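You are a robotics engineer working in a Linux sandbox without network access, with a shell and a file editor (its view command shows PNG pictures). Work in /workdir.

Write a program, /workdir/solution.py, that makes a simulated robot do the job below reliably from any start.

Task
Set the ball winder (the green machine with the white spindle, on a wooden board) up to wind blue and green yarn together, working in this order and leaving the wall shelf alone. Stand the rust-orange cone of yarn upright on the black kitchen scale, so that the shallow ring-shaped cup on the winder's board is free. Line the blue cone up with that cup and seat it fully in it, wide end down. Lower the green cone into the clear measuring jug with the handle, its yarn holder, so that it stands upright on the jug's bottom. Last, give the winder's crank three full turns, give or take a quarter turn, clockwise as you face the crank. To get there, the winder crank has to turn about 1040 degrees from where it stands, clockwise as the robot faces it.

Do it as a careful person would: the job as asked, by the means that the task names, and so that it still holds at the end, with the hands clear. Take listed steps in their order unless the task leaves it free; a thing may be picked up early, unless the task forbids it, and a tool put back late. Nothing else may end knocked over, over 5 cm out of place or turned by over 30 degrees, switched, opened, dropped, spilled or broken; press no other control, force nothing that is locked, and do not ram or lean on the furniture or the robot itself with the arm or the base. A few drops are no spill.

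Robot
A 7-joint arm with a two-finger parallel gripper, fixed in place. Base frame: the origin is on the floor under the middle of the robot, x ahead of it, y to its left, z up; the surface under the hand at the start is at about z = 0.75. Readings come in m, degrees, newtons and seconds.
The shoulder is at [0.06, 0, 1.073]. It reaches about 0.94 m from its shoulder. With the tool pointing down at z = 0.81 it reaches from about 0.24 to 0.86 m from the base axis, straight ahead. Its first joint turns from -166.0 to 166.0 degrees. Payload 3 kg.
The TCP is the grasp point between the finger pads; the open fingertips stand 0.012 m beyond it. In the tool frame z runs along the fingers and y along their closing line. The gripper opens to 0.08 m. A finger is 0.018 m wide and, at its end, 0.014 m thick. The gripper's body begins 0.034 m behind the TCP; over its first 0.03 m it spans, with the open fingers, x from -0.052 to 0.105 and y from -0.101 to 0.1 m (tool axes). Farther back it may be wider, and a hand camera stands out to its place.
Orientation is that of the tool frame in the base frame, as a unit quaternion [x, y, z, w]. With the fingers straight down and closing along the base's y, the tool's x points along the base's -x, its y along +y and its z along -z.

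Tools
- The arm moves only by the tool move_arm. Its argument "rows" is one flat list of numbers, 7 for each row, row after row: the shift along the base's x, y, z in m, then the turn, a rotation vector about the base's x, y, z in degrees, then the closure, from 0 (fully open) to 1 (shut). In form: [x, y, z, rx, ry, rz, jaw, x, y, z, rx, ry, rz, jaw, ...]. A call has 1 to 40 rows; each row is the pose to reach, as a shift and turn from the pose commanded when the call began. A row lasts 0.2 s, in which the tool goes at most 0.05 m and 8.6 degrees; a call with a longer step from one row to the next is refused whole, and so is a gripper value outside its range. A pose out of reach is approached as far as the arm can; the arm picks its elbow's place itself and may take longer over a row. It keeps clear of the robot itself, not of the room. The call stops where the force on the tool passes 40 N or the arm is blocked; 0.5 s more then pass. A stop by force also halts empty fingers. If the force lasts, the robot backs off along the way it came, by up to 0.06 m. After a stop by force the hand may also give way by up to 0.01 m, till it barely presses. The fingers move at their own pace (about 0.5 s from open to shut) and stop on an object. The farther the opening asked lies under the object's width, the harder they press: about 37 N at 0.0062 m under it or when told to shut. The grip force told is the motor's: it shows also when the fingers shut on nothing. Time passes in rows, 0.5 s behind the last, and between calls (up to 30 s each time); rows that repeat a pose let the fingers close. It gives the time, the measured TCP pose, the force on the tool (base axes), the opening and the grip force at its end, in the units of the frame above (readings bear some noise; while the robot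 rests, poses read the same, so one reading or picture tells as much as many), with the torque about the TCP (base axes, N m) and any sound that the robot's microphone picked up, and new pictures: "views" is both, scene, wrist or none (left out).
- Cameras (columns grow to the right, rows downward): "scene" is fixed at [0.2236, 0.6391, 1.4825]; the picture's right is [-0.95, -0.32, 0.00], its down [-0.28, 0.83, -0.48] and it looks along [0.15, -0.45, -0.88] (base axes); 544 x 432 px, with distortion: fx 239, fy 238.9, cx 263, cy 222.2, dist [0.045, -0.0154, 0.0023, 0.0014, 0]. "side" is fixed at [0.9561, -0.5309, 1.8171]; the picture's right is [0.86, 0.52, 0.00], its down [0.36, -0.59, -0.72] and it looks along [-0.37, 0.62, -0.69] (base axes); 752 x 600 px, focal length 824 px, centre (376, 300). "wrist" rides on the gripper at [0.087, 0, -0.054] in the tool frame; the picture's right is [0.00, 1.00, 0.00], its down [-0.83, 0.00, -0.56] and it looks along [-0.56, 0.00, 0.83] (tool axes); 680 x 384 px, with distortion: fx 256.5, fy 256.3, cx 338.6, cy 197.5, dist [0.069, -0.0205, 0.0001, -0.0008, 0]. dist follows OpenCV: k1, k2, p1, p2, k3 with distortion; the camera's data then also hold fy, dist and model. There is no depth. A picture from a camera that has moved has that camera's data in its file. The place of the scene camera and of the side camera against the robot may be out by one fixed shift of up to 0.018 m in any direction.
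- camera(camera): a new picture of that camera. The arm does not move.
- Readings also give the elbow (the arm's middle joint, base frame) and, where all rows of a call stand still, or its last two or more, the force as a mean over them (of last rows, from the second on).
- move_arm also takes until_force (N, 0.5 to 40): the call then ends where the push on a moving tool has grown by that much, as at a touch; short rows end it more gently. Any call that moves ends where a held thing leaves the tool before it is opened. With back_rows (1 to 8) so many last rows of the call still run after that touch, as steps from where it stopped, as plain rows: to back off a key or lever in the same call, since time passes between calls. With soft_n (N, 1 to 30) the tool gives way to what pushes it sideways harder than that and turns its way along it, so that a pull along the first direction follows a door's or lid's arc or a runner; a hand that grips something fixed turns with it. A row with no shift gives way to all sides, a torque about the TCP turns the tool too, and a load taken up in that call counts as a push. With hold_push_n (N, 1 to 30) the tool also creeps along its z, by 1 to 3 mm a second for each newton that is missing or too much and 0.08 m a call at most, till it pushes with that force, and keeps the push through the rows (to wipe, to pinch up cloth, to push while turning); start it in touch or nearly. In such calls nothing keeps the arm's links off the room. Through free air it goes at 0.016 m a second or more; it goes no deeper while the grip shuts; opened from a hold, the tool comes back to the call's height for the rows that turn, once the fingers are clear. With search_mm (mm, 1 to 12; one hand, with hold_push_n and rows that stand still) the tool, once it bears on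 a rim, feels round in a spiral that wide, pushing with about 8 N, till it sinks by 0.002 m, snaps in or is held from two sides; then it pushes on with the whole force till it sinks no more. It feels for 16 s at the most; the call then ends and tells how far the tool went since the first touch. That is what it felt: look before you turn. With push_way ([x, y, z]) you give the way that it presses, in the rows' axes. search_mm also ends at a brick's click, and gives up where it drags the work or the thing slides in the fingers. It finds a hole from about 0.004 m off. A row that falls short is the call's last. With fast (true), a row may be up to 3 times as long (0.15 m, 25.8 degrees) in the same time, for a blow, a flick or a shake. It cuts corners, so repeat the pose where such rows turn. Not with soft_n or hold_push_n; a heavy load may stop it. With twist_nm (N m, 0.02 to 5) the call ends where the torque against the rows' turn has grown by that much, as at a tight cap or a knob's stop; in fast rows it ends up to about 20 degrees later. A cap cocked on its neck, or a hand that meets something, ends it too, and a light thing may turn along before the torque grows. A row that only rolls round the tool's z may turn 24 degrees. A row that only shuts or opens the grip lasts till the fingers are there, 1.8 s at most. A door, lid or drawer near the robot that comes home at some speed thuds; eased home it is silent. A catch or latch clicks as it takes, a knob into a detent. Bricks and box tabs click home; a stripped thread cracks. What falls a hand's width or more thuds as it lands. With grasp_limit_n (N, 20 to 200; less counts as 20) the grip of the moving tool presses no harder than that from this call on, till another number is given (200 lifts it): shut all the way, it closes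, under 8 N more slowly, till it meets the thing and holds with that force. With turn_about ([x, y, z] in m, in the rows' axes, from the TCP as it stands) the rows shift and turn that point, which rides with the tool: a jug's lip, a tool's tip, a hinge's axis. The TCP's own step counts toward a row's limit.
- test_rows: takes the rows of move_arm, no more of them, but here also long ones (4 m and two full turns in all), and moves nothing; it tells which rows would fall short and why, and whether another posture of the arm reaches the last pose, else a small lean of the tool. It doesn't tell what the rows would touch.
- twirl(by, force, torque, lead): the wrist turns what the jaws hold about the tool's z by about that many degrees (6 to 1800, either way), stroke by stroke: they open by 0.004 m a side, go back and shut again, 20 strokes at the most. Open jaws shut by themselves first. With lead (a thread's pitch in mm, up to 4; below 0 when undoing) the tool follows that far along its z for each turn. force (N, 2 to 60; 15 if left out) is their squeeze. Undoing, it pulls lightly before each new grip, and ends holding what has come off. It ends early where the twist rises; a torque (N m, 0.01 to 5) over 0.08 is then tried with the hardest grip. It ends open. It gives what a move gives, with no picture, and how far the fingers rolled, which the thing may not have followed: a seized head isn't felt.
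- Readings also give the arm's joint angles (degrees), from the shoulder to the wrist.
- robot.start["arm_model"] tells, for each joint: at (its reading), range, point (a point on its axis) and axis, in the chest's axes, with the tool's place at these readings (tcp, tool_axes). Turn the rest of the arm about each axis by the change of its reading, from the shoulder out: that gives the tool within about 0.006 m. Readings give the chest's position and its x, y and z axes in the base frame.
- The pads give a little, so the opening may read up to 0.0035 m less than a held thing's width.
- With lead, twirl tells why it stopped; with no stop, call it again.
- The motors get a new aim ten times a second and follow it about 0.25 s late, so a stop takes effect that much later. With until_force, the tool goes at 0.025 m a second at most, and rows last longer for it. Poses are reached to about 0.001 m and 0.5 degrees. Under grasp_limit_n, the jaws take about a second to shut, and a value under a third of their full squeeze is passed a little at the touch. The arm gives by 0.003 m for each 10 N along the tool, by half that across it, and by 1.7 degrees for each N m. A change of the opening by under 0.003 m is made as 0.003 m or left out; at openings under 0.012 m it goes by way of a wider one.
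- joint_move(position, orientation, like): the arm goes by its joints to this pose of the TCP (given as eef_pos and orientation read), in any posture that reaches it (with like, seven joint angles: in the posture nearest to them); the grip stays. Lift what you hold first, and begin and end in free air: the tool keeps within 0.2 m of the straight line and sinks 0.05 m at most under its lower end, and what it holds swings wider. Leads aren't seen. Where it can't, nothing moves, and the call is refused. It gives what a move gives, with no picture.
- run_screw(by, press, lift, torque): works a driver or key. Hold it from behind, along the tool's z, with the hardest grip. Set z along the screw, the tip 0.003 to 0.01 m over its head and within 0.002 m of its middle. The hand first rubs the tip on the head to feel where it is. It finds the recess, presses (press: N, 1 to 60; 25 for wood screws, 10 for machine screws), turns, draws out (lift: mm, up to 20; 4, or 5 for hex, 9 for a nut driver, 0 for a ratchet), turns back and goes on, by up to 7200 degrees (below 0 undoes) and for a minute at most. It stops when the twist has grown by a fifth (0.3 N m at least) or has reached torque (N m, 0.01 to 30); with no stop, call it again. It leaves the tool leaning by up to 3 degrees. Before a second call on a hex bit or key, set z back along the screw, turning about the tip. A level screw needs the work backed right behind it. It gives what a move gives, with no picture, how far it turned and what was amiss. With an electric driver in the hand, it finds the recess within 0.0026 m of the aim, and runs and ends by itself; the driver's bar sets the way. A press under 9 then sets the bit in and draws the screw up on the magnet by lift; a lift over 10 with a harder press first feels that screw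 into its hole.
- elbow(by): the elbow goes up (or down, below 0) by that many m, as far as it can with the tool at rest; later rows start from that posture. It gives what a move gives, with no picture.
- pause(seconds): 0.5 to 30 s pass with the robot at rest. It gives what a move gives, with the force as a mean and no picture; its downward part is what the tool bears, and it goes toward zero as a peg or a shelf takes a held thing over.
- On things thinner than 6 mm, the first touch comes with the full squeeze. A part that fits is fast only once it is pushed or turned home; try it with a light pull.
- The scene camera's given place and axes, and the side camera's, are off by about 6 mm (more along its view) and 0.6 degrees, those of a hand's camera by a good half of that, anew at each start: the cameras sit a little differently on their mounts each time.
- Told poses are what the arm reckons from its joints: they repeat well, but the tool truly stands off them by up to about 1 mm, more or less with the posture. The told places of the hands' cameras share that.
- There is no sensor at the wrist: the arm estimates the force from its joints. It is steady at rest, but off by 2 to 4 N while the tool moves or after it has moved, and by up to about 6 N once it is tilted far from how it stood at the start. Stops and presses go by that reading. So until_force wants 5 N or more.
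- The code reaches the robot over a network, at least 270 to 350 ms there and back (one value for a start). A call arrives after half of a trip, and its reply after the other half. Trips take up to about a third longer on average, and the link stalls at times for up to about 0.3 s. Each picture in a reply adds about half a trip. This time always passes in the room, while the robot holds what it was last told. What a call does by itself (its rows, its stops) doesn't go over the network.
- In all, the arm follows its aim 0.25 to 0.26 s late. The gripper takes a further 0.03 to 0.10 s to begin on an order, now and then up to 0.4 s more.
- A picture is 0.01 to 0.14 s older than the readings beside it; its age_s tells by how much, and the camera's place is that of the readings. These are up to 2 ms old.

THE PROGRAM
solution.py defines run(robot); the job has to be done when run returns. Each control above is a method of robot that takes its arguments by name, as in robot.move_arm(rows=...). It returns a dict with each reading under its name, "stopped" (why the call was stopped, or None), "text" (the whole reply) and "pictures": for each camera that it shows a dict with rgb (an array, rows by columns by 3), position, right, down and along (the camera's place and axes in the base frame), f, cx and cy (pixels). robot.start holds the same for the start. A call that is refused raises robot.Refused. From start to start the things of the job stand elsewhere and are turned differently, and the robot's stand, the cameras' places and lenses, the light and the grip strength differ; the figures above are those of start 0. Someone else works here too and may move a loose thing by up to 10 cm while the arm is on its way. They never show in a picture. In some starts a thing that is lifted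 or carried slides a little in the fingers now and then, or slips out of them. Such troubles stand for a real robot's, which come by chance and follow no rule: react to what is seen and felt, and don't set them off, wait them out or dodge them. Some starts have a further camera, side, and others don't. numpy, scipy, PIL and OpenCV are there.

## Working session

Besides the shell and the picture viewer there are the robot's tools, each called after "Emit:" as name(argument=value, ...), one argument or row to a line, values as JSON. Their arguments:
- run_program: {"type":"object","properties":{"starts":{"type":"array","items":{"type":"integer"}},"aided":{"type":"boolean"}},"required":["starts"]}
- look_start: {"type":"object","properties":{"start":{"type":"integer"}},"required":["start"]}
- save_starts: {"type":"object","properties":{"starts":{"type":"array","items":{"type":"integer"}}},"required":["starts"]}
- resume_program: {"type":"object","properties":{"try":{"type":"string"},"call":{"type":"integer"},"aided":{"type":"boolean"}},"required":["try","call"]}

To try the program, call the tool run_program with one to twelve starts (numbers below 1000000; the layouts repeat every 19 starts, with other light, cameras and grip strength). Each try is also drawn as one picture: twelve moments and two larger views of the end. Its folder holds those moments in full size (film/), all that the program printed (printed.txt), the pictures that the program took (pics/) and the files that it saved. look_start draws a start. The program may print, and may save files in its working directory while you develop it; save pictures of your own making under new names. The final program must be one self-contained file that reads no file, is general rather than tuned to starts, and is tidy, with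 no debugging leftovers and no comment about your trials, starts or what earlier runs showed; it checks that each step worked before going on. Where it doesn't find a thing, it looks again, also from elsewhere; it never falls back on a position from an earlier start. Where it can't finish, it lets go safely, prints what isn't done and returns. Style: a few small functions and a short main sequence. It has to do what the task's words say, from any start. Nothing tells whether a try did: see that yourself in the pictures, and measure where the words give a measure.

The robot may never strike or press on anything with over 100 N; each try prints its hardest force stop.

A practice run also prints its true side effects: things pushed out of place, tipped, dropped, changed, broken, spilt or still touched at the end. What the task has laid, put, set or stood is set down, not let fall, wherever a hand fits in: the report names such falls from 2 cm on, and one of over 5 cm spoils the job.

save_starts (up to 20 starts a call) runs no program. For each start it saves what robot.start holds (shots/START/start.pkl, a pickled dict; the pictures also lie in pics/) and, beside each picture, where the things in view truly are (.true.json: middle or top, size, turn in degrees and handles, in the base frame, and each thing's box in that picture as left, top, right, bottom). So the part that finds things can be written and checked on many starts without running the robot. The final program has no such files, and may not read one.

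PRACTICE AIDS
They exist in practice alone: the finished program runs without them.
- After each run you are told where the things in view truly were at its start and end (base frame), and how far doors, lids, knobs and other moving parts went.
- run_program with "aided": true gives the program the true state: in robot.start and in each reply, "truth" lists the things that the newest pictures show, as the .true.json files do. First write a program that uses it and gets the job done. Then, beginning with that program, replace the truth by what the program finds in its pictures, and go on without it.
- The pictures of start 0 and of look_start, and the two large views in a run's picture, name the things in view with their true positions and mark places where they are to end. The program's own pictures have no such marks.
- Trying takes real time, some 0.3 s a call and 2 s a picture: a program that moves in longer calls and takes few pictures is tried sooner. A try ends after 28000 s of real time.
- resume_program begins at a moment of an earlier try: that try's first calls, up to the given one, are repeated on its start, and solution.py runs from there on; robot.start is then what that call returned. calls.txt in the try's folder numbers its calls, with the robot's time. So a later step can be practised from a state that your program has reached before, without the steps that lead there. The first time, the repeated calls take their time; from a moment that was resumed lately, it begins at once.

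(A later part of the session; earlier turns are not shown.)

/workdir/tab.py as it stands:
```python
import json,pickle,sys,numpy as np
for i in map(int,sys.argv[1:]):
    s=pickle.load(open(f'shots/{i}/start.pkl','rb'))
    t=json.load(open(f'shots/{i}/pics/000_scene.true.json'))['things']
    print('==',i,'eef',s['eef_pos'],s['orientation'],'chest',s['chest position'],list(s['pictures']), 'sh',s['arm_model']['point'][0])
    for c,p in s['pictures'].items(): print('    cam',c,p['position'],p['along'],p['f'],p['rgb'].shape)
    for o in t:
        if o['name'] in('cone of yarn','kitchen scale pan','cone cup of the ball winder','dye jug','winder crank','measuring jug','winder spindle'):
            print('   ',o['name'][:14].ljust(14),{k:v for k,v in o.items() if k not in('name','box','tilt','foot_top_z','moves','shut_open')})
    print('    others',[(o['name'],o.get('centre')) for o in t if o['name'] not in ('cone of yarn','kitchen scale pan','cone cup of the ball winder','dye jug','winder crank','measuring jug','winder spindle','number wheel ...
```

```bash
cd /workdir; python3 tab.py 10 11 12 13 14 15 16 17 18 | grep -v "cam wrist" | cut -c1-260
```

```text
== 10 eef [0.4702, 0.117, 1.0467] [-0.001, 1.0, -0.001, 0.0] chest [0.0, 0.0002, 1.073] ['scene', 'wrist', 'side'] sh [0.06, 0.0, 0.0]
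    cam scene [ 0.0637 -0.6324  1.4948] [ 0.571   0.7354 -0.365 ] 224.6 (432, 544, 3)
    cam side [ 0.5191 -0.6351  1.7128] [ 0.0279  0.5469 -0.8367] 698.9 (600, 752, 3)
    cone of yarn   {'centre': [0.885, -0.28, 0.825], 'size': [0.072, 0.072, 0.118], 'yaw': -90.0}
    kitchen scale  {'top': [0.708, 0.28, 0.768], 'size': [0.146, 0.14], 'yaw': -90.0}
    cone of yarn   {'centre': [0.347, -0.055, 0.809], 'size': [0.072, 0.072, 0.118], 'yaw': 167.0}
    cone cup of th {'top': [0.885, -0.28, 0.766], 'size': [0.086, 0.086], 'yaw': -90.0}
    cone of yarn   {'centre': [0.376, 0.044, 0.809], 'size': [0.072, 0.072, 0.118], 'yaw': 91.0}
    dye jug        {'top': [0.358, 0.262, 0.754], 'size': [0.072, 0.072], 'yaw': -99.0}
    winder crank   {'centre': [0.626, -0.299, 0.83], 'handles': [[0.614, -0.304, 0.837]], 'axis': [1.0, 0.0, 0.0], 'pivot': [0.674, -0.28, 0.808], 'now': 40.0}
    measuring jug  {'centre': [0.356, 0.248, 0.822], 'size': [0.173, 0.12, 0.145], 'yaw': -99.0, 'handles': [[0.343, 0.168, 0.83]]}
    others [('kitchen scale tare button', [0.604, 0.225, 0.769]), ('index card', [0.615, 0.07, 0.75]), ('kitchen scale', [0.69, 0.28, 0.759]), ('ink pad', [0.76, 0.08, 0.758]), ('row counter', [0.6, -0.15, 0.775]), ('sponge', [0.37, 0.39, 0.766])]
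== 11 eef [0.0666, -0.5117, 1.0755] [0.0, 1.0, 0.0, 0.0] chest [0.0, -0.0, 1.0729] ['scene', 'wrist', 'side'] sh [0.06, 0.0, 0.0]
    cam scene [ 0.3943 -0.4977  1.4804] [-0.2376  0.0993 -0.9663] 231.3 (432, 544, 3)
    cam side [1.0092 0.0836 1.4839] [-0.6314 -0.4554 -0.6277] 647.6 (600, 752, 3)
    cone of yarn   {'centre': [0.428, -0.824, 0.825], 'size': [0.072, 0.072, 0.118], 'yaw': -135.0}
    kitchen scale  {'top': [0.699, -0.303, 0.768], 'size': [0.146, 0.14], 'yaw': -135.0}
    cone of yarn   {'centre': [0.068, -0.543, 0.809], 'size': [0.072, 0.072, 0.118], 'yaw': 131.0}
    cone cup of th {'top': [0.428, -0.824, 0.766], 'size': [0.086, 0.086], 'yaw': -135.0}
    cone of yarn   {'centre': [0.316, -0.332, 0.809], 'size': [0.072, 0.072, 0.118], 'yaw': -98.0}
    dye jug        {'top': [0.47, -0.156, 0.754], 'size': [0.072, 0.072], 'yaw': 2.0}
    winder crank   {'centre': [0.231, -0.654, 0.83], 'handles': [[0.219, -0.649, 0.837]], 'axis': [0.71, -0.71, 0.0], 'pivot': [0.279, -0.675, 0.808], 'now': 40.0}
    winder spindle {'centre': [0.322, -0.718, 0.838], 'axis': [0.0, 0.0, 1.0], 'pivot': [0.322, -0.718, 0.813], 'now': 200.0}
    others [('row counter', [0.318, -0.53, 0.775])]
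== 12 eef [0.4743, -0.0446, 1.0712] [0.001, 1.0, 0.0, 0.001] chest [0.0, -0.0, 1.0729] ['scene', 'wrist', 'side'] sh [0.06, 0.0, 0.0]
    cam scene [0.2299 0.4835 1.3293] [ 0.412  -0.691  -0.5939] 242.5 (432, 544, 3)
    cam side [ 0.5604 -0.5998  1.7096] [-0.0532  0.4944 -0.8676] 760.5 (600, 752, 3)
    cone of yarn   {'centre': [0.835, -0.28, 0.825], 'size': [0.072, 0.072, 0.118], 'yaw': -90.0}
    kitchen scale  {'top': [0.658, 0.28, 0.768], 'size': [0.146, 0.14], 'yaw': -90.0}
    cone of yarn   {'centre': [0.449, -0.189, 0.809], 'size': [0.072, 0.072, 0.118], 'yaw': 25.0}
    cone cup of th {'top': [0.835, -0.28, 0.766], 'size': [0.086, 0.086], 'yaw': -90.0}
    cone of yarn   {'centre': [0.359, -0.037, 0.809], 'size': [0.072, 0.072, 0.118], 'yaw': -94.0}
    dye jug        {'top': [0.332, 0.213, 0.754], 'size': [0.072, 0.072], 'yaw': -90.0}
    winder crank   {'centre': [0.576, -0.299, 0.83], 'handles': [[0.564, -0.304, 0.837]], 'axis': [1.0, 0.0, 0.0], 'pivot': [0.624, -0.28, 0.808], 'now': 40.0}
    measuring jug  {'centre': [0.332, 0.198, 0.822], 'size': [0.173, 0.12, 0.145], 'yaw': -90.0, 'handles': [[0.333, 0.118, 0.83]]}
    winder spindle {'centre': [0.685, -0.28, 0.838], 'axis': [0.0, 0.0, 1.0], 'pivot': [0.685, -0.28, 0.813], 'now': 200.0}
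    others [('row counter', [0.55, -0.15, 0.775]), ('index card', [0.565, 0.07, 0.75]), ('stirring stick', [0.765, -0.153, 1.235]), ('ink pad', [0.71, 0.08, 0.758]), ('weaving comb', [0.71, -0.14, 0.755])]
== 13 eef [0.3923, 0.1208, 1.0852] [0.0, 1.0, 0.0, 0.0] chest [-0.0002, 0.0001, 1.073] ['scene', 'wrist', 'side'] sh [0.06, 0.0, 0.0]
    cam scene [ 0.0569 -0.4852  1.486 ] [ 0.2899  0.6178 -0.7309] 230.2 (432, 544, 3)
    cam side [ 0.082  -0.4281  1.7337] [ 0.4469  0.2905 -0.8461] 788.5 (600, 752, 3)
    cone of yarn   {'centre': [0.885, -0.33, 0.825], 'size': [0.072, 0.072, 0.118], 'yaw': -90.0}
    kitchen scale  {'top': [0.708, 0.23, 0.768], 'size': [0.146, 0.14], 'yaw': -90.0}
    cone of yarn   {'centre': [0.386, -0.231, 0.809], 'size': [0.072, 0.072, 0.118], 'yaw': 76.0}
    cone cup of th {'top': [0.885, -0.33, 0.766], 'size': [0.086, 0.086], 'yaw': -90.0}
    cone of yarn   {'centre': [0.468, -0.004, 0.809], 'size': [0.072, 0.072, 0.118], 'yaw': -42.0}
    dye jug        {'top': [0.42, 0.136, 0.754], 'size': [0.072, 0.072], 'yaw': 169.0}
    winder crank   {'centre': [0.626, -0.349, 0.83], 'handles': [[0.614, -0.354, 0.837]], 'axis': [1.0, 0.0, 0.0], 'pivot': [0.674, -0.33, 0.808], 'now': 40.0}
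    measuring jug  {'centre': [0.406, 0.139, 0.822], 'size': [0.173, 0.12, 0.145], 'yaw': 169.0, 'handles': [[0.327, 0.153, 0.83]]}
    others [('kitchen scale tare button', [0.604, 0.175, 0.769]), ('sponge', [0.37, 0.34, 0.766]), ('index card', [0.615, 0.02, 0.75])]
== 14 eef [0.3462, -0.3398, 1.1359] [0.001, 1.0, 0.001, 0.0] chest [-0.0002, -0.0001, 1.0731] ['scene', 'wrist', 'side'] sh [0.06, 0.0, 0.0]
    cam scene [0.4046 0.4851 1.4855] [ 0.1929 -0.6231 -0.758 ] 211.3 (432, 544, 3)
    cam side [0.7407 0.3351 1.4903] [-0.4482 -0.6677 -0.5944] 735.2 (600, 752, 3)
    cone of yarn   {'centre': [0.357, -0.824, 0.825], 'size': [0.072, 0.072, 0.118], 'yaw': -135.0}
    kitchen scale  {'top': [0.628, -0.303, 0.768], 'size': [0.146, 0.14], 'yaw': -135.0}
    cone of yarn   {'centre': [0.063, -0.48, 0.809], 'size': [0.072, 0.072, 0.118], 'yaw': 119.0}
    cone cup of th {'top': [0.357, -0.824, 0.766], 'size': [0.086, 0.086], 'yaw': -135.0}
    cone of yarn   {'centre': [0.214, -0.266, 0.809], 'size': [0.072, 0.072, 0.118], 'yaw': -164.0}
    dye jug        {'top': [0.362, -0.083, 0.754], 'size': [0.072, 0.072], 'yaw': -137.0}
    winder crank   {'centre': [0.161, -0.654, 0.83], 'handles': [[0.148, -0.649, 0.837]], 'axis': [0.71, -0.71, 0.0], 'pivot': [0.208, -0.675, 0.808], 'now': 40.0}
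    measuring jug  {'centre': [0.351, -0.093, 0.822], 'size': [0.173, 0.12, 0.145], 'yaw': -137.0, 'handles': [[0.293, -0.149, 0.83]]}
    cone of yarn   {'centre': [0.692, -0.508, 1.289], 'size': [0.072, 0.072, 0.118], 'yaw': -135.0}
    others [('stirring stick', [0.398, -0.684, 1.235]), ('index card', [0.414, -0.385, 0.75]), ('glass storage jar', [0.601, -0.601, 1.312]), ('kitchen scale tare button', [0.515, -0.268, 0.769]), ('row counter', [0.247, -0.53, 0.775])]
== 15 eef [0.2653, 0.4931, 1.1436] [0.0, 1.0, 0.0, 0.0] chest [0.0001, -0.0, 1.073] ['scene', 'wrist', 'side'] sh [0.06, 0.0, 0.0]
    cam scene [0.3995 0.6437 1.3205] [-0.0202 -0.2637 -0.9644] 197.7 (432, 544, 3)
    cam side [ 0.6223 -0.2428  1.6611] [-0.137   0.6187 -0.7736] 668.9 (600, 752, 3)
    cone of yarn   {'centre': [0.859, 0.392, 0.825], 'size': [0.072, 0.072, 0.118], 'yaw': -45.0}
    kitchen scale  {'top': [0.338, 0.663, 0.768], 'size': [0.146, 0.14], 'yaw': -45.0}
    cone of yarn   {'centre': [0.645, 0.127, 0.809], 'size': [0.072, 0.072, 0.118], 'yaw': 31.0}
    cone cup of th {'top': [0.859, 0.392, 0.766], 'size': [0.086, 0.086], 'yaw': -45.0}
    cone of yarn   {'centre': [0.369, 0.264, 0.809], 'size': [0.072, 0.072, 0.118], 'yaw': -146.0}
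    dye jug        {'top': [0.187, 0.39, 0.754], 'size': [0.072, 0.072], 'yaw': -8.0}
    winder crank   {'centre': [0.689, 0.196, 0.83], 'handles': [[0.685, 0.184, 0.837]], 'axis': [0.71, 0.71, 0.0], 'pivot': [0.71, 0.243, 0.808], 'now': 40.0}
    measuring jug  {'centre': [0.201, 0.388, 0.822], 'size': [0.173, 0.12, 0.145], 'yaw': -8.0, 'handles': [[0.281, 0.376, 0.83]]}
    others [('kitchen scale tare button', [0.303, 0.551, 0.769]), ('kitchen scale', [0.325, 0.651, 0.759]), ('index card', [0.421, 0.449, 0.75]), ('glass storage jar', [0.636, 0.636, 1.312]), ('sponge', [0.021, 0.502, 0.766])]
== 16 eef [0.4436, -0.1037, 1.1322] [-0.001, 1.0, 0.0, 0.001] chest [0.0002, 0.0, 1.0731] ['scene', 'wrist', 'side'] sh [0.06, 0.0, 0.0]
    cam scene [ 0.0657 -0.4932  1.3269] [ 0.6584  0.2839 -0.6971] 214.1 (432, 544, 3)
    cam side [0.5158 0.7081 1.45  ] [-0.0333 -0.8081 -0.588 ] 663.0 (600, 752, 3)
    cone of yarn   {'centre': [0.835, -0.38, 0.825], 'size': [0.072, 0.072, 0.118], 'yaw': -90.0}
    kitchen scale  {'top': [0.658, 0.18, 0.768], 'size': [0.146, 0.14], 'yaw': -90.0}
    cone of yarn   {'centre': [0.345, -0.429, 0.809], 'size': [0.072, 0.072, 0.118], 'yaw': 161.0}
    cone cup of th {'top': [0.835, -0.38, 0.766], 'size': [0.086, 0.086], 'yaw': -90.0}
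    cone of yarn   {'centre': [0.436, -0.309, 0.809], 'size': [0.072, 0.072, 0.118], 'yaw': 141.0}
    dye jug        {'top': [0.325, 0.127, 0.754], 'size': [0.072, 0.072], 'yaw': 11.0}
    winder crank   {'centre': [0.576, -0.399, 0.83], 'handles': [[0.564, -0.405, 0.837]], 'axis': [1.0, 0.0, 0.0], 'pivot': [0.624, -0.38, 0.808], 'now': 40.0}
    measuring jug  {'centre': [0.339, 0.13, 0.822], 'size': [0.173, 0.12, 0.145], 'yaw': 11.0, 'handles': [[0.418, 0.145, 0.83]]}
    others [('stirring stick', [0.765, -0.253, 1.235]), ('row counter', [0.55, -0.25, 0.775]), ('index card', [0.565, -0.03, 0.75]), ('kitchen scale tare button', [0.554, 0.125, 0.769]), ('glass storage jar', [0.85, -0.05, 1.312])]
== 17 eef [-0.0624, 0.4529, 1.1479] [-0.001, 1.0, 0.0, 0.0] chest [-0.0001, 0.0001, 1.0729] ['scene', 'wrist', 'side'] sh [0.06, 0.0, 0.0]
    cam scene [0.2132 0.6408 1.4826] [-0.2863 -0.3857 -0.8771] 197.7 (432, 544, 3)
    cam side [-0.4726  0.767   1.5827] [ 0.7074 -0.278  -0.6499] 734.1 (600, 752, 3)
    cone of yarn   {'centre': [0.717, 0.605, 0.825], 'size': [0.072, 0.072, 0.118], 'yaw': -45.0}
    kitchen scale  {'top': [0.196, 0.875, 0.768], 'size': [0.146, 0.14], 'yaw': -45.0}
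    cone of yarn   {'centre': [0.218, 0.39, 0.809], 'size': [0.072, 0.072, 0.118], 'yaw': 8.0}
    cone cup of th {'top': [0.717, 0.605, 0.766], 'size': [0.086, 0.086], 'yaw': -45.0}
    cone of yarn   {'centre': [0.292, 0.518, 0.809], 'size': [0.072, 0.072, 0.118], 'yaw': -88.0}
    dye jug        {'top': [0.089, 0.539, 0.754], 'size': [0.072, 0.072], 'yaw': 34.0}
    winder crank   {'centre': [0.548, 0.408, 0.83], 'handles': [[0.543, 0.396, 0.837]], 'axis': [0.71, 0.71, 0.0], 'pivot': [0.568, 0.456, 0.808], 'now': 40.0}
    measuring jug  {'centre': [0.101, 0.547, 0.822], 'size': [0.173, 0.12, 0.145], 'yaw': 34.0, 'handles': [[0.167, 0.592, 0.83]]}
    others []
== 18 eef [0.1459, 0.5152, 1.1413] [0.001, 1.0, 0.0, 0.0] chest [0.0001, 0.0001, 1.073] ['scene', 'wrist', 'side'] sh [0.06, 0.0, 0.0]
    cam scene [0.3954 0.5021 1.4802] [-0.1929  0.0875 -0.9773] 197.7 (432, 544, 3)
    cam side [ 0.7419 -0.3829  1.8252] [-0.2134  0.6661 -0.7147] 824.2 (600, 752, 3)
    cone of yarn   {'centre': [0.788, 0.463, 0.825], 'size': [0.072, 0.072, 0.118], 'yaw': -45.0}
    kitchen scale  {'top': [0.267, 0.734, 0.768], 'size': [0.146, 0.14], 'yaw': -45.0}
    cone of yarn   {'centre': [0.542, 0.245, 0.809], 'size': [0.072, 0.072, 0.118], 'yaw': 74.0}
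    cone cup of th {'top': [0.788, 0.463, 0.766], 'size': [0.086, 0.086], 'yaw': -45.0}
    cone of yarn   {'centre': [0.401, 0.391, 0.809], 'size': [0.072, 0.072, 0.118], 'yaw': -154.0}
    dye jug        {'top': [0.224, 0.356, 0.754], 'size': [0.072, 0.072], 'yaw': -145.0}
    winder crank   {'centre': [0.619, 0.267, 0.83], 'handles': [[0.614, 0.254, 0.837]], 'axis': [0.71, 0.71, 0.0], 'pivot': [0.639, 0.314, 0.808], 'now': 40.0}
    measuring jug  {'centre': [0.212, 0.347, 0.822], 'size': [0.173, 0.12, 0.145], 'yaw': -145.0, 'handles': [[0.146, 0.301, 0.83]]}
    others [('kitchen scale tare button', [0.233, 0.622, 0.769]), ('sponge', [-0.049, 0.573, 0.766]), ('index card', [0.35, 0.52, 0.75]), ('kitchen scale', [0.255, 0.721, 0.759])]
```

```bash
cd /workdir; cat > mont.py <<'E'
import sys,cv2,numpy as np
def mont(files,out,cols,scale=1.0):
    ims=[cv2.imread(f) if isinstance(f,str) else f for f in files]
    h=max(i.shape[0] for i in ims); w=max(i.shape[1] for i in ims)
    rows=(len(ims)+cols-1)//cols
    M=np.zeros((rows*h,cols*w,3),np.uint8)
    for k,i in enumerate(ims):
        M[k//cols*h:k//cols*h+i.shape[0],k%cols*w:k%cols*w+i.shape[1]]=i
    if scale!=1: M=cv2.resize(M,None,fx=scale,fy=scale,interpolation=cv2.INTER_AREA if scale<1 else cv2.INTER_CUBIC)
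    cv2.imwrite(out,M)
if __name__=='__main__':
    mont(sys.argv[4:],sys.argv[1],int(sys.argv[2]),float(sys.argv[3]))
E
mkdir -p v; python3 mont.py v/a.png 2 1 shots/{1,2,6,10}/pics/000_side.png;python3 mont.py v/b.png 2 1 shots/{1,2,3,6,10,12,14,16}/pics/000_wrist.png
```

```text
(no output)
```

View /workdir/v/a.png

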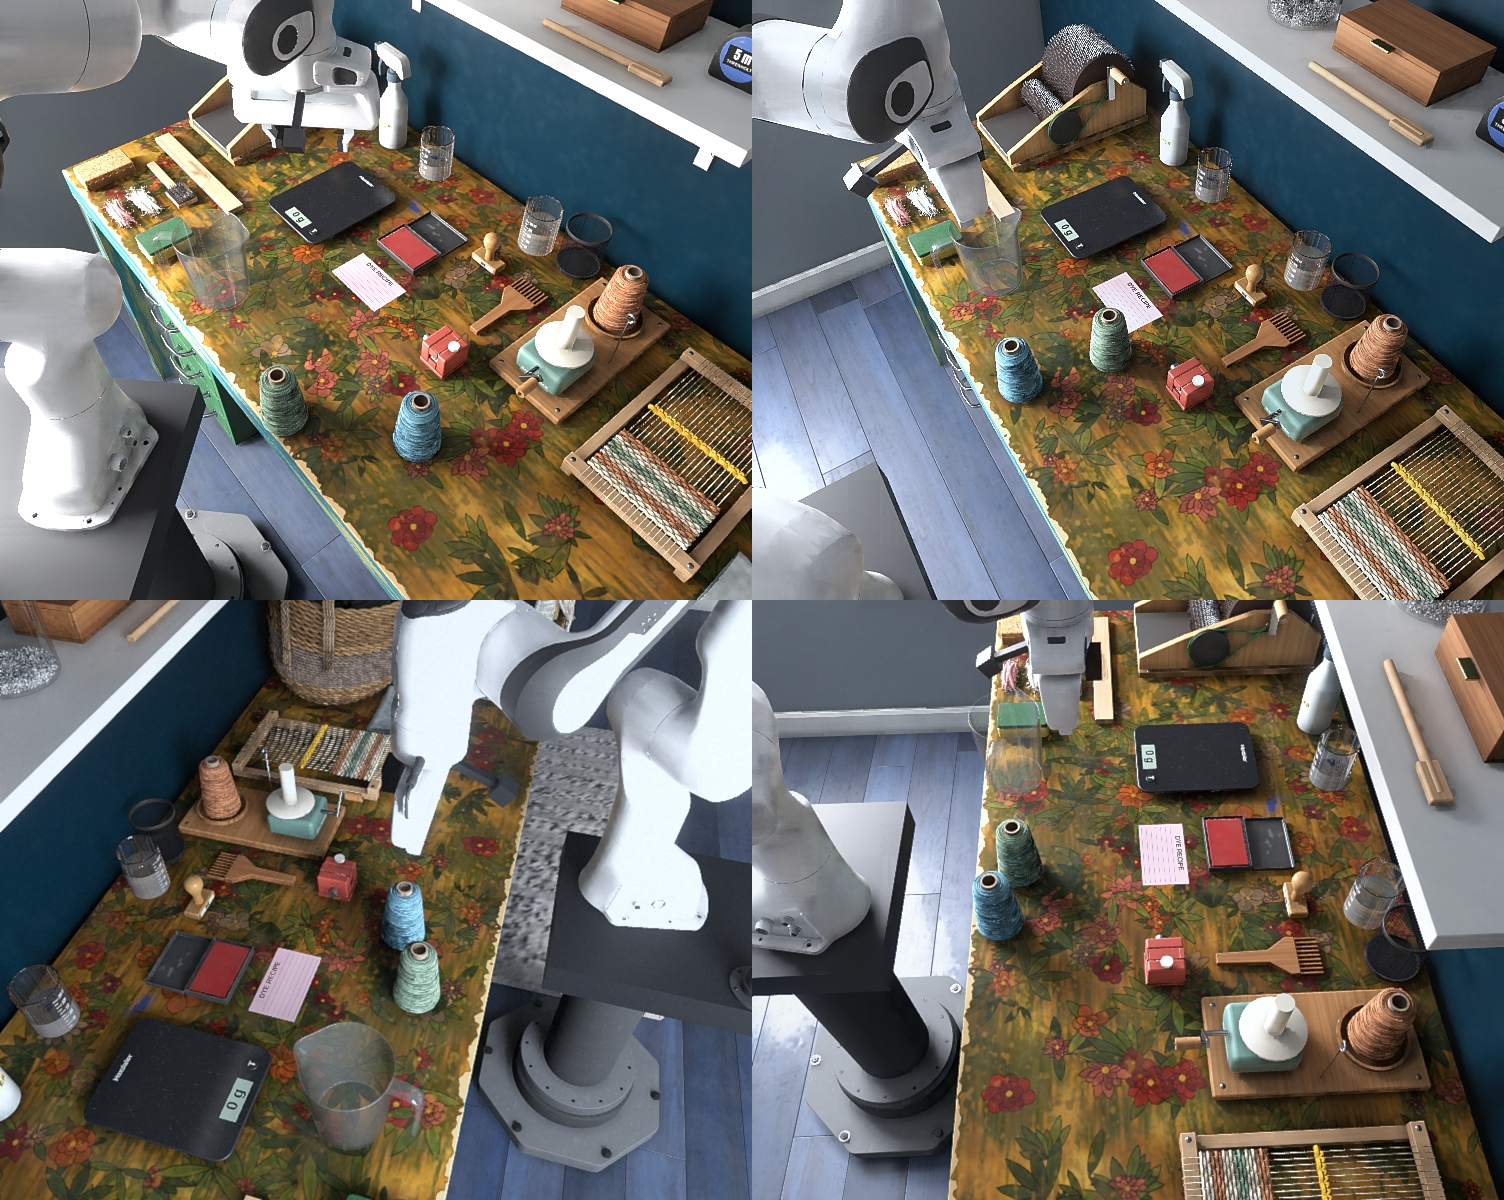

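View /workdir/v/b.png

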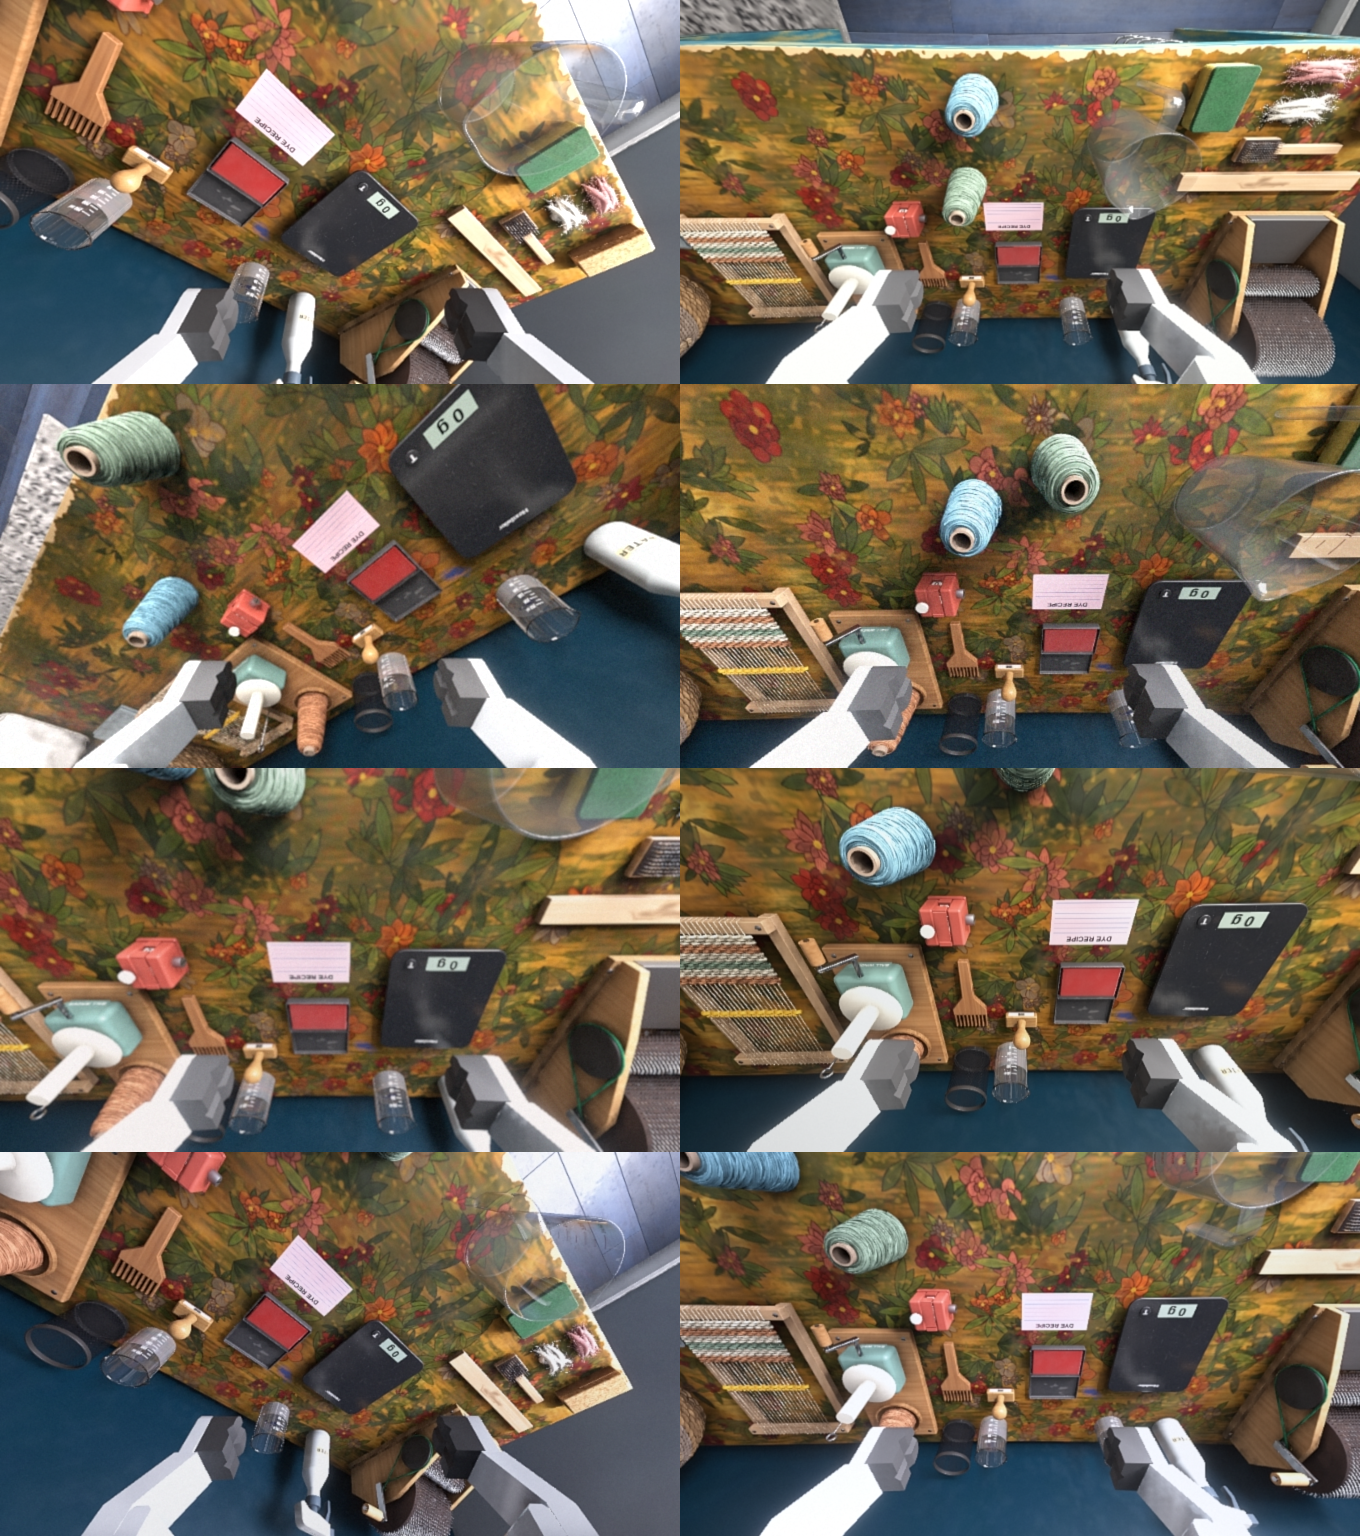

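```bash
cd /workdir; cat > lib0.py <<'E'
import numpy as np, cv2, pickle
from scipy.spatial.transform import Rotation as Rot
def tool_R(heading,tilt=0,roll=0):
    return (Rot.from_euler('z',heading,degrees=True)*Rot.from_euler('y',180-tilt,degrees=True)*Rot.from_euler('z',roll,degrees=True))
class Arm:
    def __init__(s,robot):
        s.r=robot; s.last=robot.start; s.jaw=0.; s.log=[]
    @property
    def p(s): return np.array(s.last['eef_pos'])
    @property
    def R(s): return Rot.from_quat(s.last['orientation'])
    def go(s,p=None,R=None,jaw=None,step=0.04,views='none',**kw):
        p=s.p if p is None else np.array(p,float); R=s.R if R is None else R
        if jaw is not None: s.jaw=jaw
        d=p-s.p; w=(R*s.R.inv()).as_rotvec(degrees=True)
        n=int(max(1,np.ceil(np.linalg.norm(d)/step),np.ceil(np.linalg.norm(w)/8)))
        rows=[]
        for k in range(1,n+1): rows+=[*(d*k/n),*(w*k/n),s.jaw]
        rows+=rows[-7:]
        s.last=s.r.move_arm(rows=[float(x) for x in rows],views=views,**kw)
        print('go',p.round(3),'->',s.p,'rot err',round(np.degrees((R*s.R.inv()).magnitude()),2),s.last['stopped'],'F',s.last['wrist_force'],'w',s.last['gripper_width'],'q',s.last['joint angles'],'t',s.last['clock'])
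        return s.last
    def pic(s,cam='wrist'):
        r=s.r.camera(camera=cam); s.log.append((cam,r['pictures'][cam],s.last['eef_pos'],s.last['orientation'],r.get('truth'))); return r['pictures'][cam]
    def save(s): pickle.dump(s.log,open('log.pkl','wb'))
    def look(s,target,dist,heading,tilt,roll=0):
        R=tool_R(heading,tilt,roll)
        cam=np.array(target)-dist*R.apply([-0.5626,0,0.8267])
        s.go(cam-R.apply([0.087,0,-0.054]),R); return s.pic()
E
cat lib0.py > solution.py; cat >> solution.py <<'E'
def run(robot):
    a=Arm(robot)
    print(robot.start['truth'][:2])
    T={}
    for o in robot.start['truth']: T.setdefault(o['name'],[]).append(o)
    piv=np.array(T['winder crank'][0]['pivot']); cup=np.array(T['cone cup of the ball winder'][0]['top'])
    jug=np.array(T['dye jug'][0]['top']); cones=[np.array(o['centre']) for o in T['cone of yarn']]
    a.look(piv,0.3,0,-10)
    print(a.last['text'])
    a.look(piv+[-0.03,0,0.01],0.2,0,0)
    a.look(piv+[-0.04,0,0.0],0.2,0,-25)
    a.look(piv+[-0.04,0,0.01],0.22,-60,5)
    a.go(a.p+[0,0,0.1])
    a.look(cup+[0,0,0.05],0.33,-30,20)
    a.look(cup+[0,0,0.3],0.45,-20,50)
    a.go([0.5,-0.1,1.1],tool_R(0))
    a.look(cones[1],0.28,0,0)
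    a.look(cones[1],0.3,0,-34)
    a.look(jug+[0,0,0.1],0.3,30,-34)
    a.look(jug+[0,0,0.1],0.3,30,-10)
    a.look(jug+[0,0,0.1],0.22,30,-34)
    a.look([0.658,0.28,0.768],0.33,20,0)
    a.pic('scene'); a.pic('side')
    a.save()
E
```

```text
(no output)
```

Emit:
run_program(
  starts=[12],
  aided=true,
)

```text
start 12: the program ran to its end; ended at 39 s after 28 calls; force stops 0; side effects: none; picture: runs/002_start12/film.png
truly, at the start (base frame, m): cone of yarn middle [0.835, -0.28, 0.825], turned -90.0 degrees; kitchen scale pan top [0.658, 0.28, 0.768], turned -90.0 degrees; cone of yarn middle [0.449, -0.189, 0.809], turned 25.0 degrees; cone cup of the ball winder top [0.835, -0.28, 0.766], turned -90.0 degrees; cone of yarn middle [0.359, -0.037, 0.809], turned -94.0 degrees; dye jug top [0.332, 0.213, 0.754], turned -90.0 degrees; winder crank middle [0.576, -0.299, 0.83], turned to 40.0 degrees (shut 0.0, open 360.0); counter key middle [0.55, -0.168, 0.807], slid to -0.0 (shut 0.0, open 0.005); number wheel middle [0.546, -0.146, 0.777], turned to -0.0 degrees (shut 0.0, open 360.0); row counter middle [0.55, -0.15, 0.775], turned -90.0 degrees; index card middle [0.565, 0.07, 0.75], turned -90.0 degrees; stirring stick middle [0.765, -0.153, 1.235], turned -90.0 degrees; measuring jug middle [0.332, 0.198, 0.822], turned -90.0 degrees; winder spindle middle [0.685, -0.28, 0.838], turned to 200.0 degrees (shut 0.0, open 360.0); ink pad middle [0.71, 0.08, 0.758], turned -90.0 degrees; weaving comb middle [0.71, -0.14, 0.755], turned -90.0 degrees
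truly, at the end (base frame, m): cone of yarn middle [0.835, -0.28, 0.825], turned -90.0 degrees; kitchen scale pan top [0.658, 0.28, 0.768], turned -90.0 degrees; cone of yarn middle [0.449, -0.189, 0.809], turned 25.0 degrees; cone cup of the ball winder top [0.835, -0.28, 0.766], turned -90.0 degrees; cone of yarn middle [0.359, -0.037, 0.809], turned -94.0 degrees; dye jug top [0.332, 0.213, 0.754], turned -90.0 degrees; winder crank middle [0.576, -0.299, 0.83], turned to 40.0 degrees (shut 0.0, open 360.0); kitchen scale tare button middle [0.554, 0.225, 0.769], slid to -0.0 (shut 0.0, open 0.002); kitchen scale middle [0.64, 0.28, 0.759], turned -90.0 degrees; measuring jug middle [0.332, 0.198, 0.822], turned -90.0 degrees; index card middle [0.565, 0.07, 0.75], turned -90.0 degrees; ink pad middle [0.71, 0.08, 0.758], turned -90.0 degrees; sponge middle [0.32, 0.39, 0.766]; mister trigger middle [0.88, 0.409, 0.926], turned to -0.0 degrees (shut 0.0, open 20.0); water mister middle [0.88, 0.379, 0.86], turned -90.0 degrees; dye beaker middle [0.88, 0.23, 0.797], turned -90.0 degrees
truly, parts that move: winder crank turns from 0 (shut) to 360 (open) degrees: 40 at the start, 40 to 40 on the way, 40 at the end; counter key slides from 0 (shut) to 5 (open) mm: -0 at the start, -0 to -0 on the way, -0 at the end; number wheel turns from 0 (shut) to 360 (open) degrees: -0 at the start, -0 to -0 on the way, -0 at the end; winder spindle turns from 0 (shut) to 360 (open) degrees: 200 at the start, 200 to 200 on the way, 200 at the end; yellow weft row slides from 0 (shut) to 90 (open) mm: 60 at the start, 60 to 60 on the way, 60 at the end; button box lid turns from 0 (shut) to 100 (open) degrees: -0 at the start, -0 to -0 on the way, -0 at the end; kitchen scale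 tare button slides from 0 (shut) to 2 (open) mm: -0 at the start, -0 to -0 on the way, -0 at the end; mister trigger turns from 0 (shut) to 20 (open) degrees: -0 at the start, -0 to -0 on the way, -0 at the end
013 ] rot err 0.26 None F [-0.1, 1.3, 1.4] w 0.08 q [-15.2, 15.4, -13.0, 105.8, -1.2, 68.1, -27.6] t 2.3
clock: 2.3
eef_pos: [0.5773, -0.28, 1.013]
orientation: [-0.001, 0.996, 0.002, -0.087]
wrist_force: [-0.1, 1.3, 1.4]
wrist_torque: [-0.17, 0.15, -0.09]
gripper_width: 0.08
grip_force: 0.0
joint angles: [-15.2, 15.4, -13.0, 105.8, -1.2, 68.1, -27.6]
elbow: [0.2111, -0.06, 1.356]
joints allow a turn about the tool's z of: [150.0, -180.0]
chest position: [0.0, -0.0, 1.0729]
chest axes: [[1.0, -0.0001, 0.0], [0.0001, 1.0, 0.0], [0.0, 0.0, 1.0]]
go [ 0.568 -0.28   0.929] -> [ 0.5685 -0.2801  0.9297] rot err 0.16 None F [0.7, 0.1, 0.7] w 0.08 q [-17.2, 16.2, -12.0, 119.9, 4.6, 44.4, -32.0] t 4.5
go [ 0.608 -0.28   0.92 ] -> [ 0.6081 -0.2798  0.9194] rot err 0.36 None F [0.3, 1.1, 1.5] w 0.08 q [-13.5, 35.2, -12.9, 89.3, -3.5, 78.7, -24.3] t 6.9
go [ 0.56  -0.239  0.942] -> [ 0.5602 -0.2387  0.9425] rot err 0.61 None F [-0.2, 0.8, 0.0] w 0.08 q [-4.3, 9.8, -20.8, 128.8, 1.7, 37.6, 34.1] t 10.3
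go [ 0.56  -0.239  1.042] -> [ 0.5597 -0.2383  1.0425] rot err 0.47 None F [-0.3, 1.9, -0.5] w 0.08 q [-3.6, 0.6, -21.2, 123.4, -3.3, 51.8, 37.2] t 12.5
go [ 0.69  -0.196  0.988] -> [ 0.6897 -0.1964  0.9876] rot err 0.2 None F [-0.7, 0.2, 0.4] w 0.08 q [-2.5, 17.1, -14.9, 116.0, -1.1, 28.1, 14.9] t 14.5
go [ 0.506 -0.16   1.143] -> [ 0.5057 -0.1596  1.1432] rot err 0.17 None F [-0.4, 1.2, -0.7] w 0.08 q [-11.4, -31.0, -14.5, 158.0, -34.6, 3.0, 26.4] t 17.6
go [ 0.5 -0.1  1.1] -> [ 0.5001 -0.1009  1.0999] rot err 0.32 None F [1.2, 0.6, 1.5] w 0.08 q [17.2, -20.2, -27.7, 133.3, -10.0, 65.2, -4.9] t 20.6
go [ 0.378 -0.189  0.986] -> [ 0.3792 -0.1888  0.9866] rot err 0.16 None F [1.1, 0.2, -1.5] w 0.08 q [6.0, -29.9, -38.1, 156.3, -23.3, 50.5, -12.9] t 22.8
go [ 0.49  -0.189  1.016] -> [ 0.4897 -0.1884  1.0153] rot err 0.41 None F [-1.7, 1.3, 2.0] w 0.08 q [14.9, 11.8, -35.8, 112.9, -5.7, 89.4, -20.5] t 25.3
go [0.367 0.233 1.061] -> [0.3667 0.2331 1.0607] rot err 0.32 None F [-0.8, 2.4, 1.9] w 0.08 q [40.5, -5.7, -4.9, 124.7, 2.9, 94.7, 5.1] t 29.5
go [0.291 0.19  1.059] -> [0.2914 0.1889 1.0596] rot err 0.23 None F [-1.0, 1.3, 1.7] w 0.08 q [44.4, -39.1, -5.5, 154.6, -1.8, 74.2, 11.3] t 31.7
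go [0.368 0.234 0.981] -> [0.3676 0.2343 0.9803] rot err 0.22 None F [-1.3, 1.0, 1.3] w 0.08 q [44.7, 0.3, -9.1, 130.3, 3.3, 83.4, 4.2] t 34.2
go [0.565 0.246 0.987] -> [0.5655 0.2452 0.9872] rot err 0.08 None F [0.0, 1.5, 0.9] w 0.08 q [38.0, 8.1, -12.4, 121.6, 2.2, 50.5, 4.5] t 36.8
```

```bash
cd /workdir; ls runs/002_start12 runs/002_start12/pics | head -60; cd runs/002_start12/pics; python3 /workdir/mont.py /workdir/v/a.png 2 1.15 $(ls *wrist.png | sed -n 2,7p);  python3 /workdir/mont.py /workdir/v/b.png 2 1.15 $(ls *wrist.png | sed -n 8,13p)
```

```text
runs/002_start12:
calls.txt
film
film.png
log.pkl
pics
printed.txt
solution.py

runs/002_start12/pics:
000_scene.json
000_scene.png
000_side.json
000_side.png
000_wrist.json
000_wrist.png
002_wrist.json
002_wrist.png
004_wrist.json
004_wrist.png
007_wrist.json
007_wrist.png
009_wrist.json
009_wrist.png
013_wrist.json
013_wrist.png
016_wrist.json
016_wrist.png
020_wrist.json
020_wrist.png
022_wrist.json
022_wrist.png
025_wrist.json
025_wrist.png
027_wrist.json
027_wrist.png
029_wrist.json
029_wrist.png
032_wrist.json
032_wrist.png
033_scene.json
033_scene.png
034_side.json
034_side.png
```

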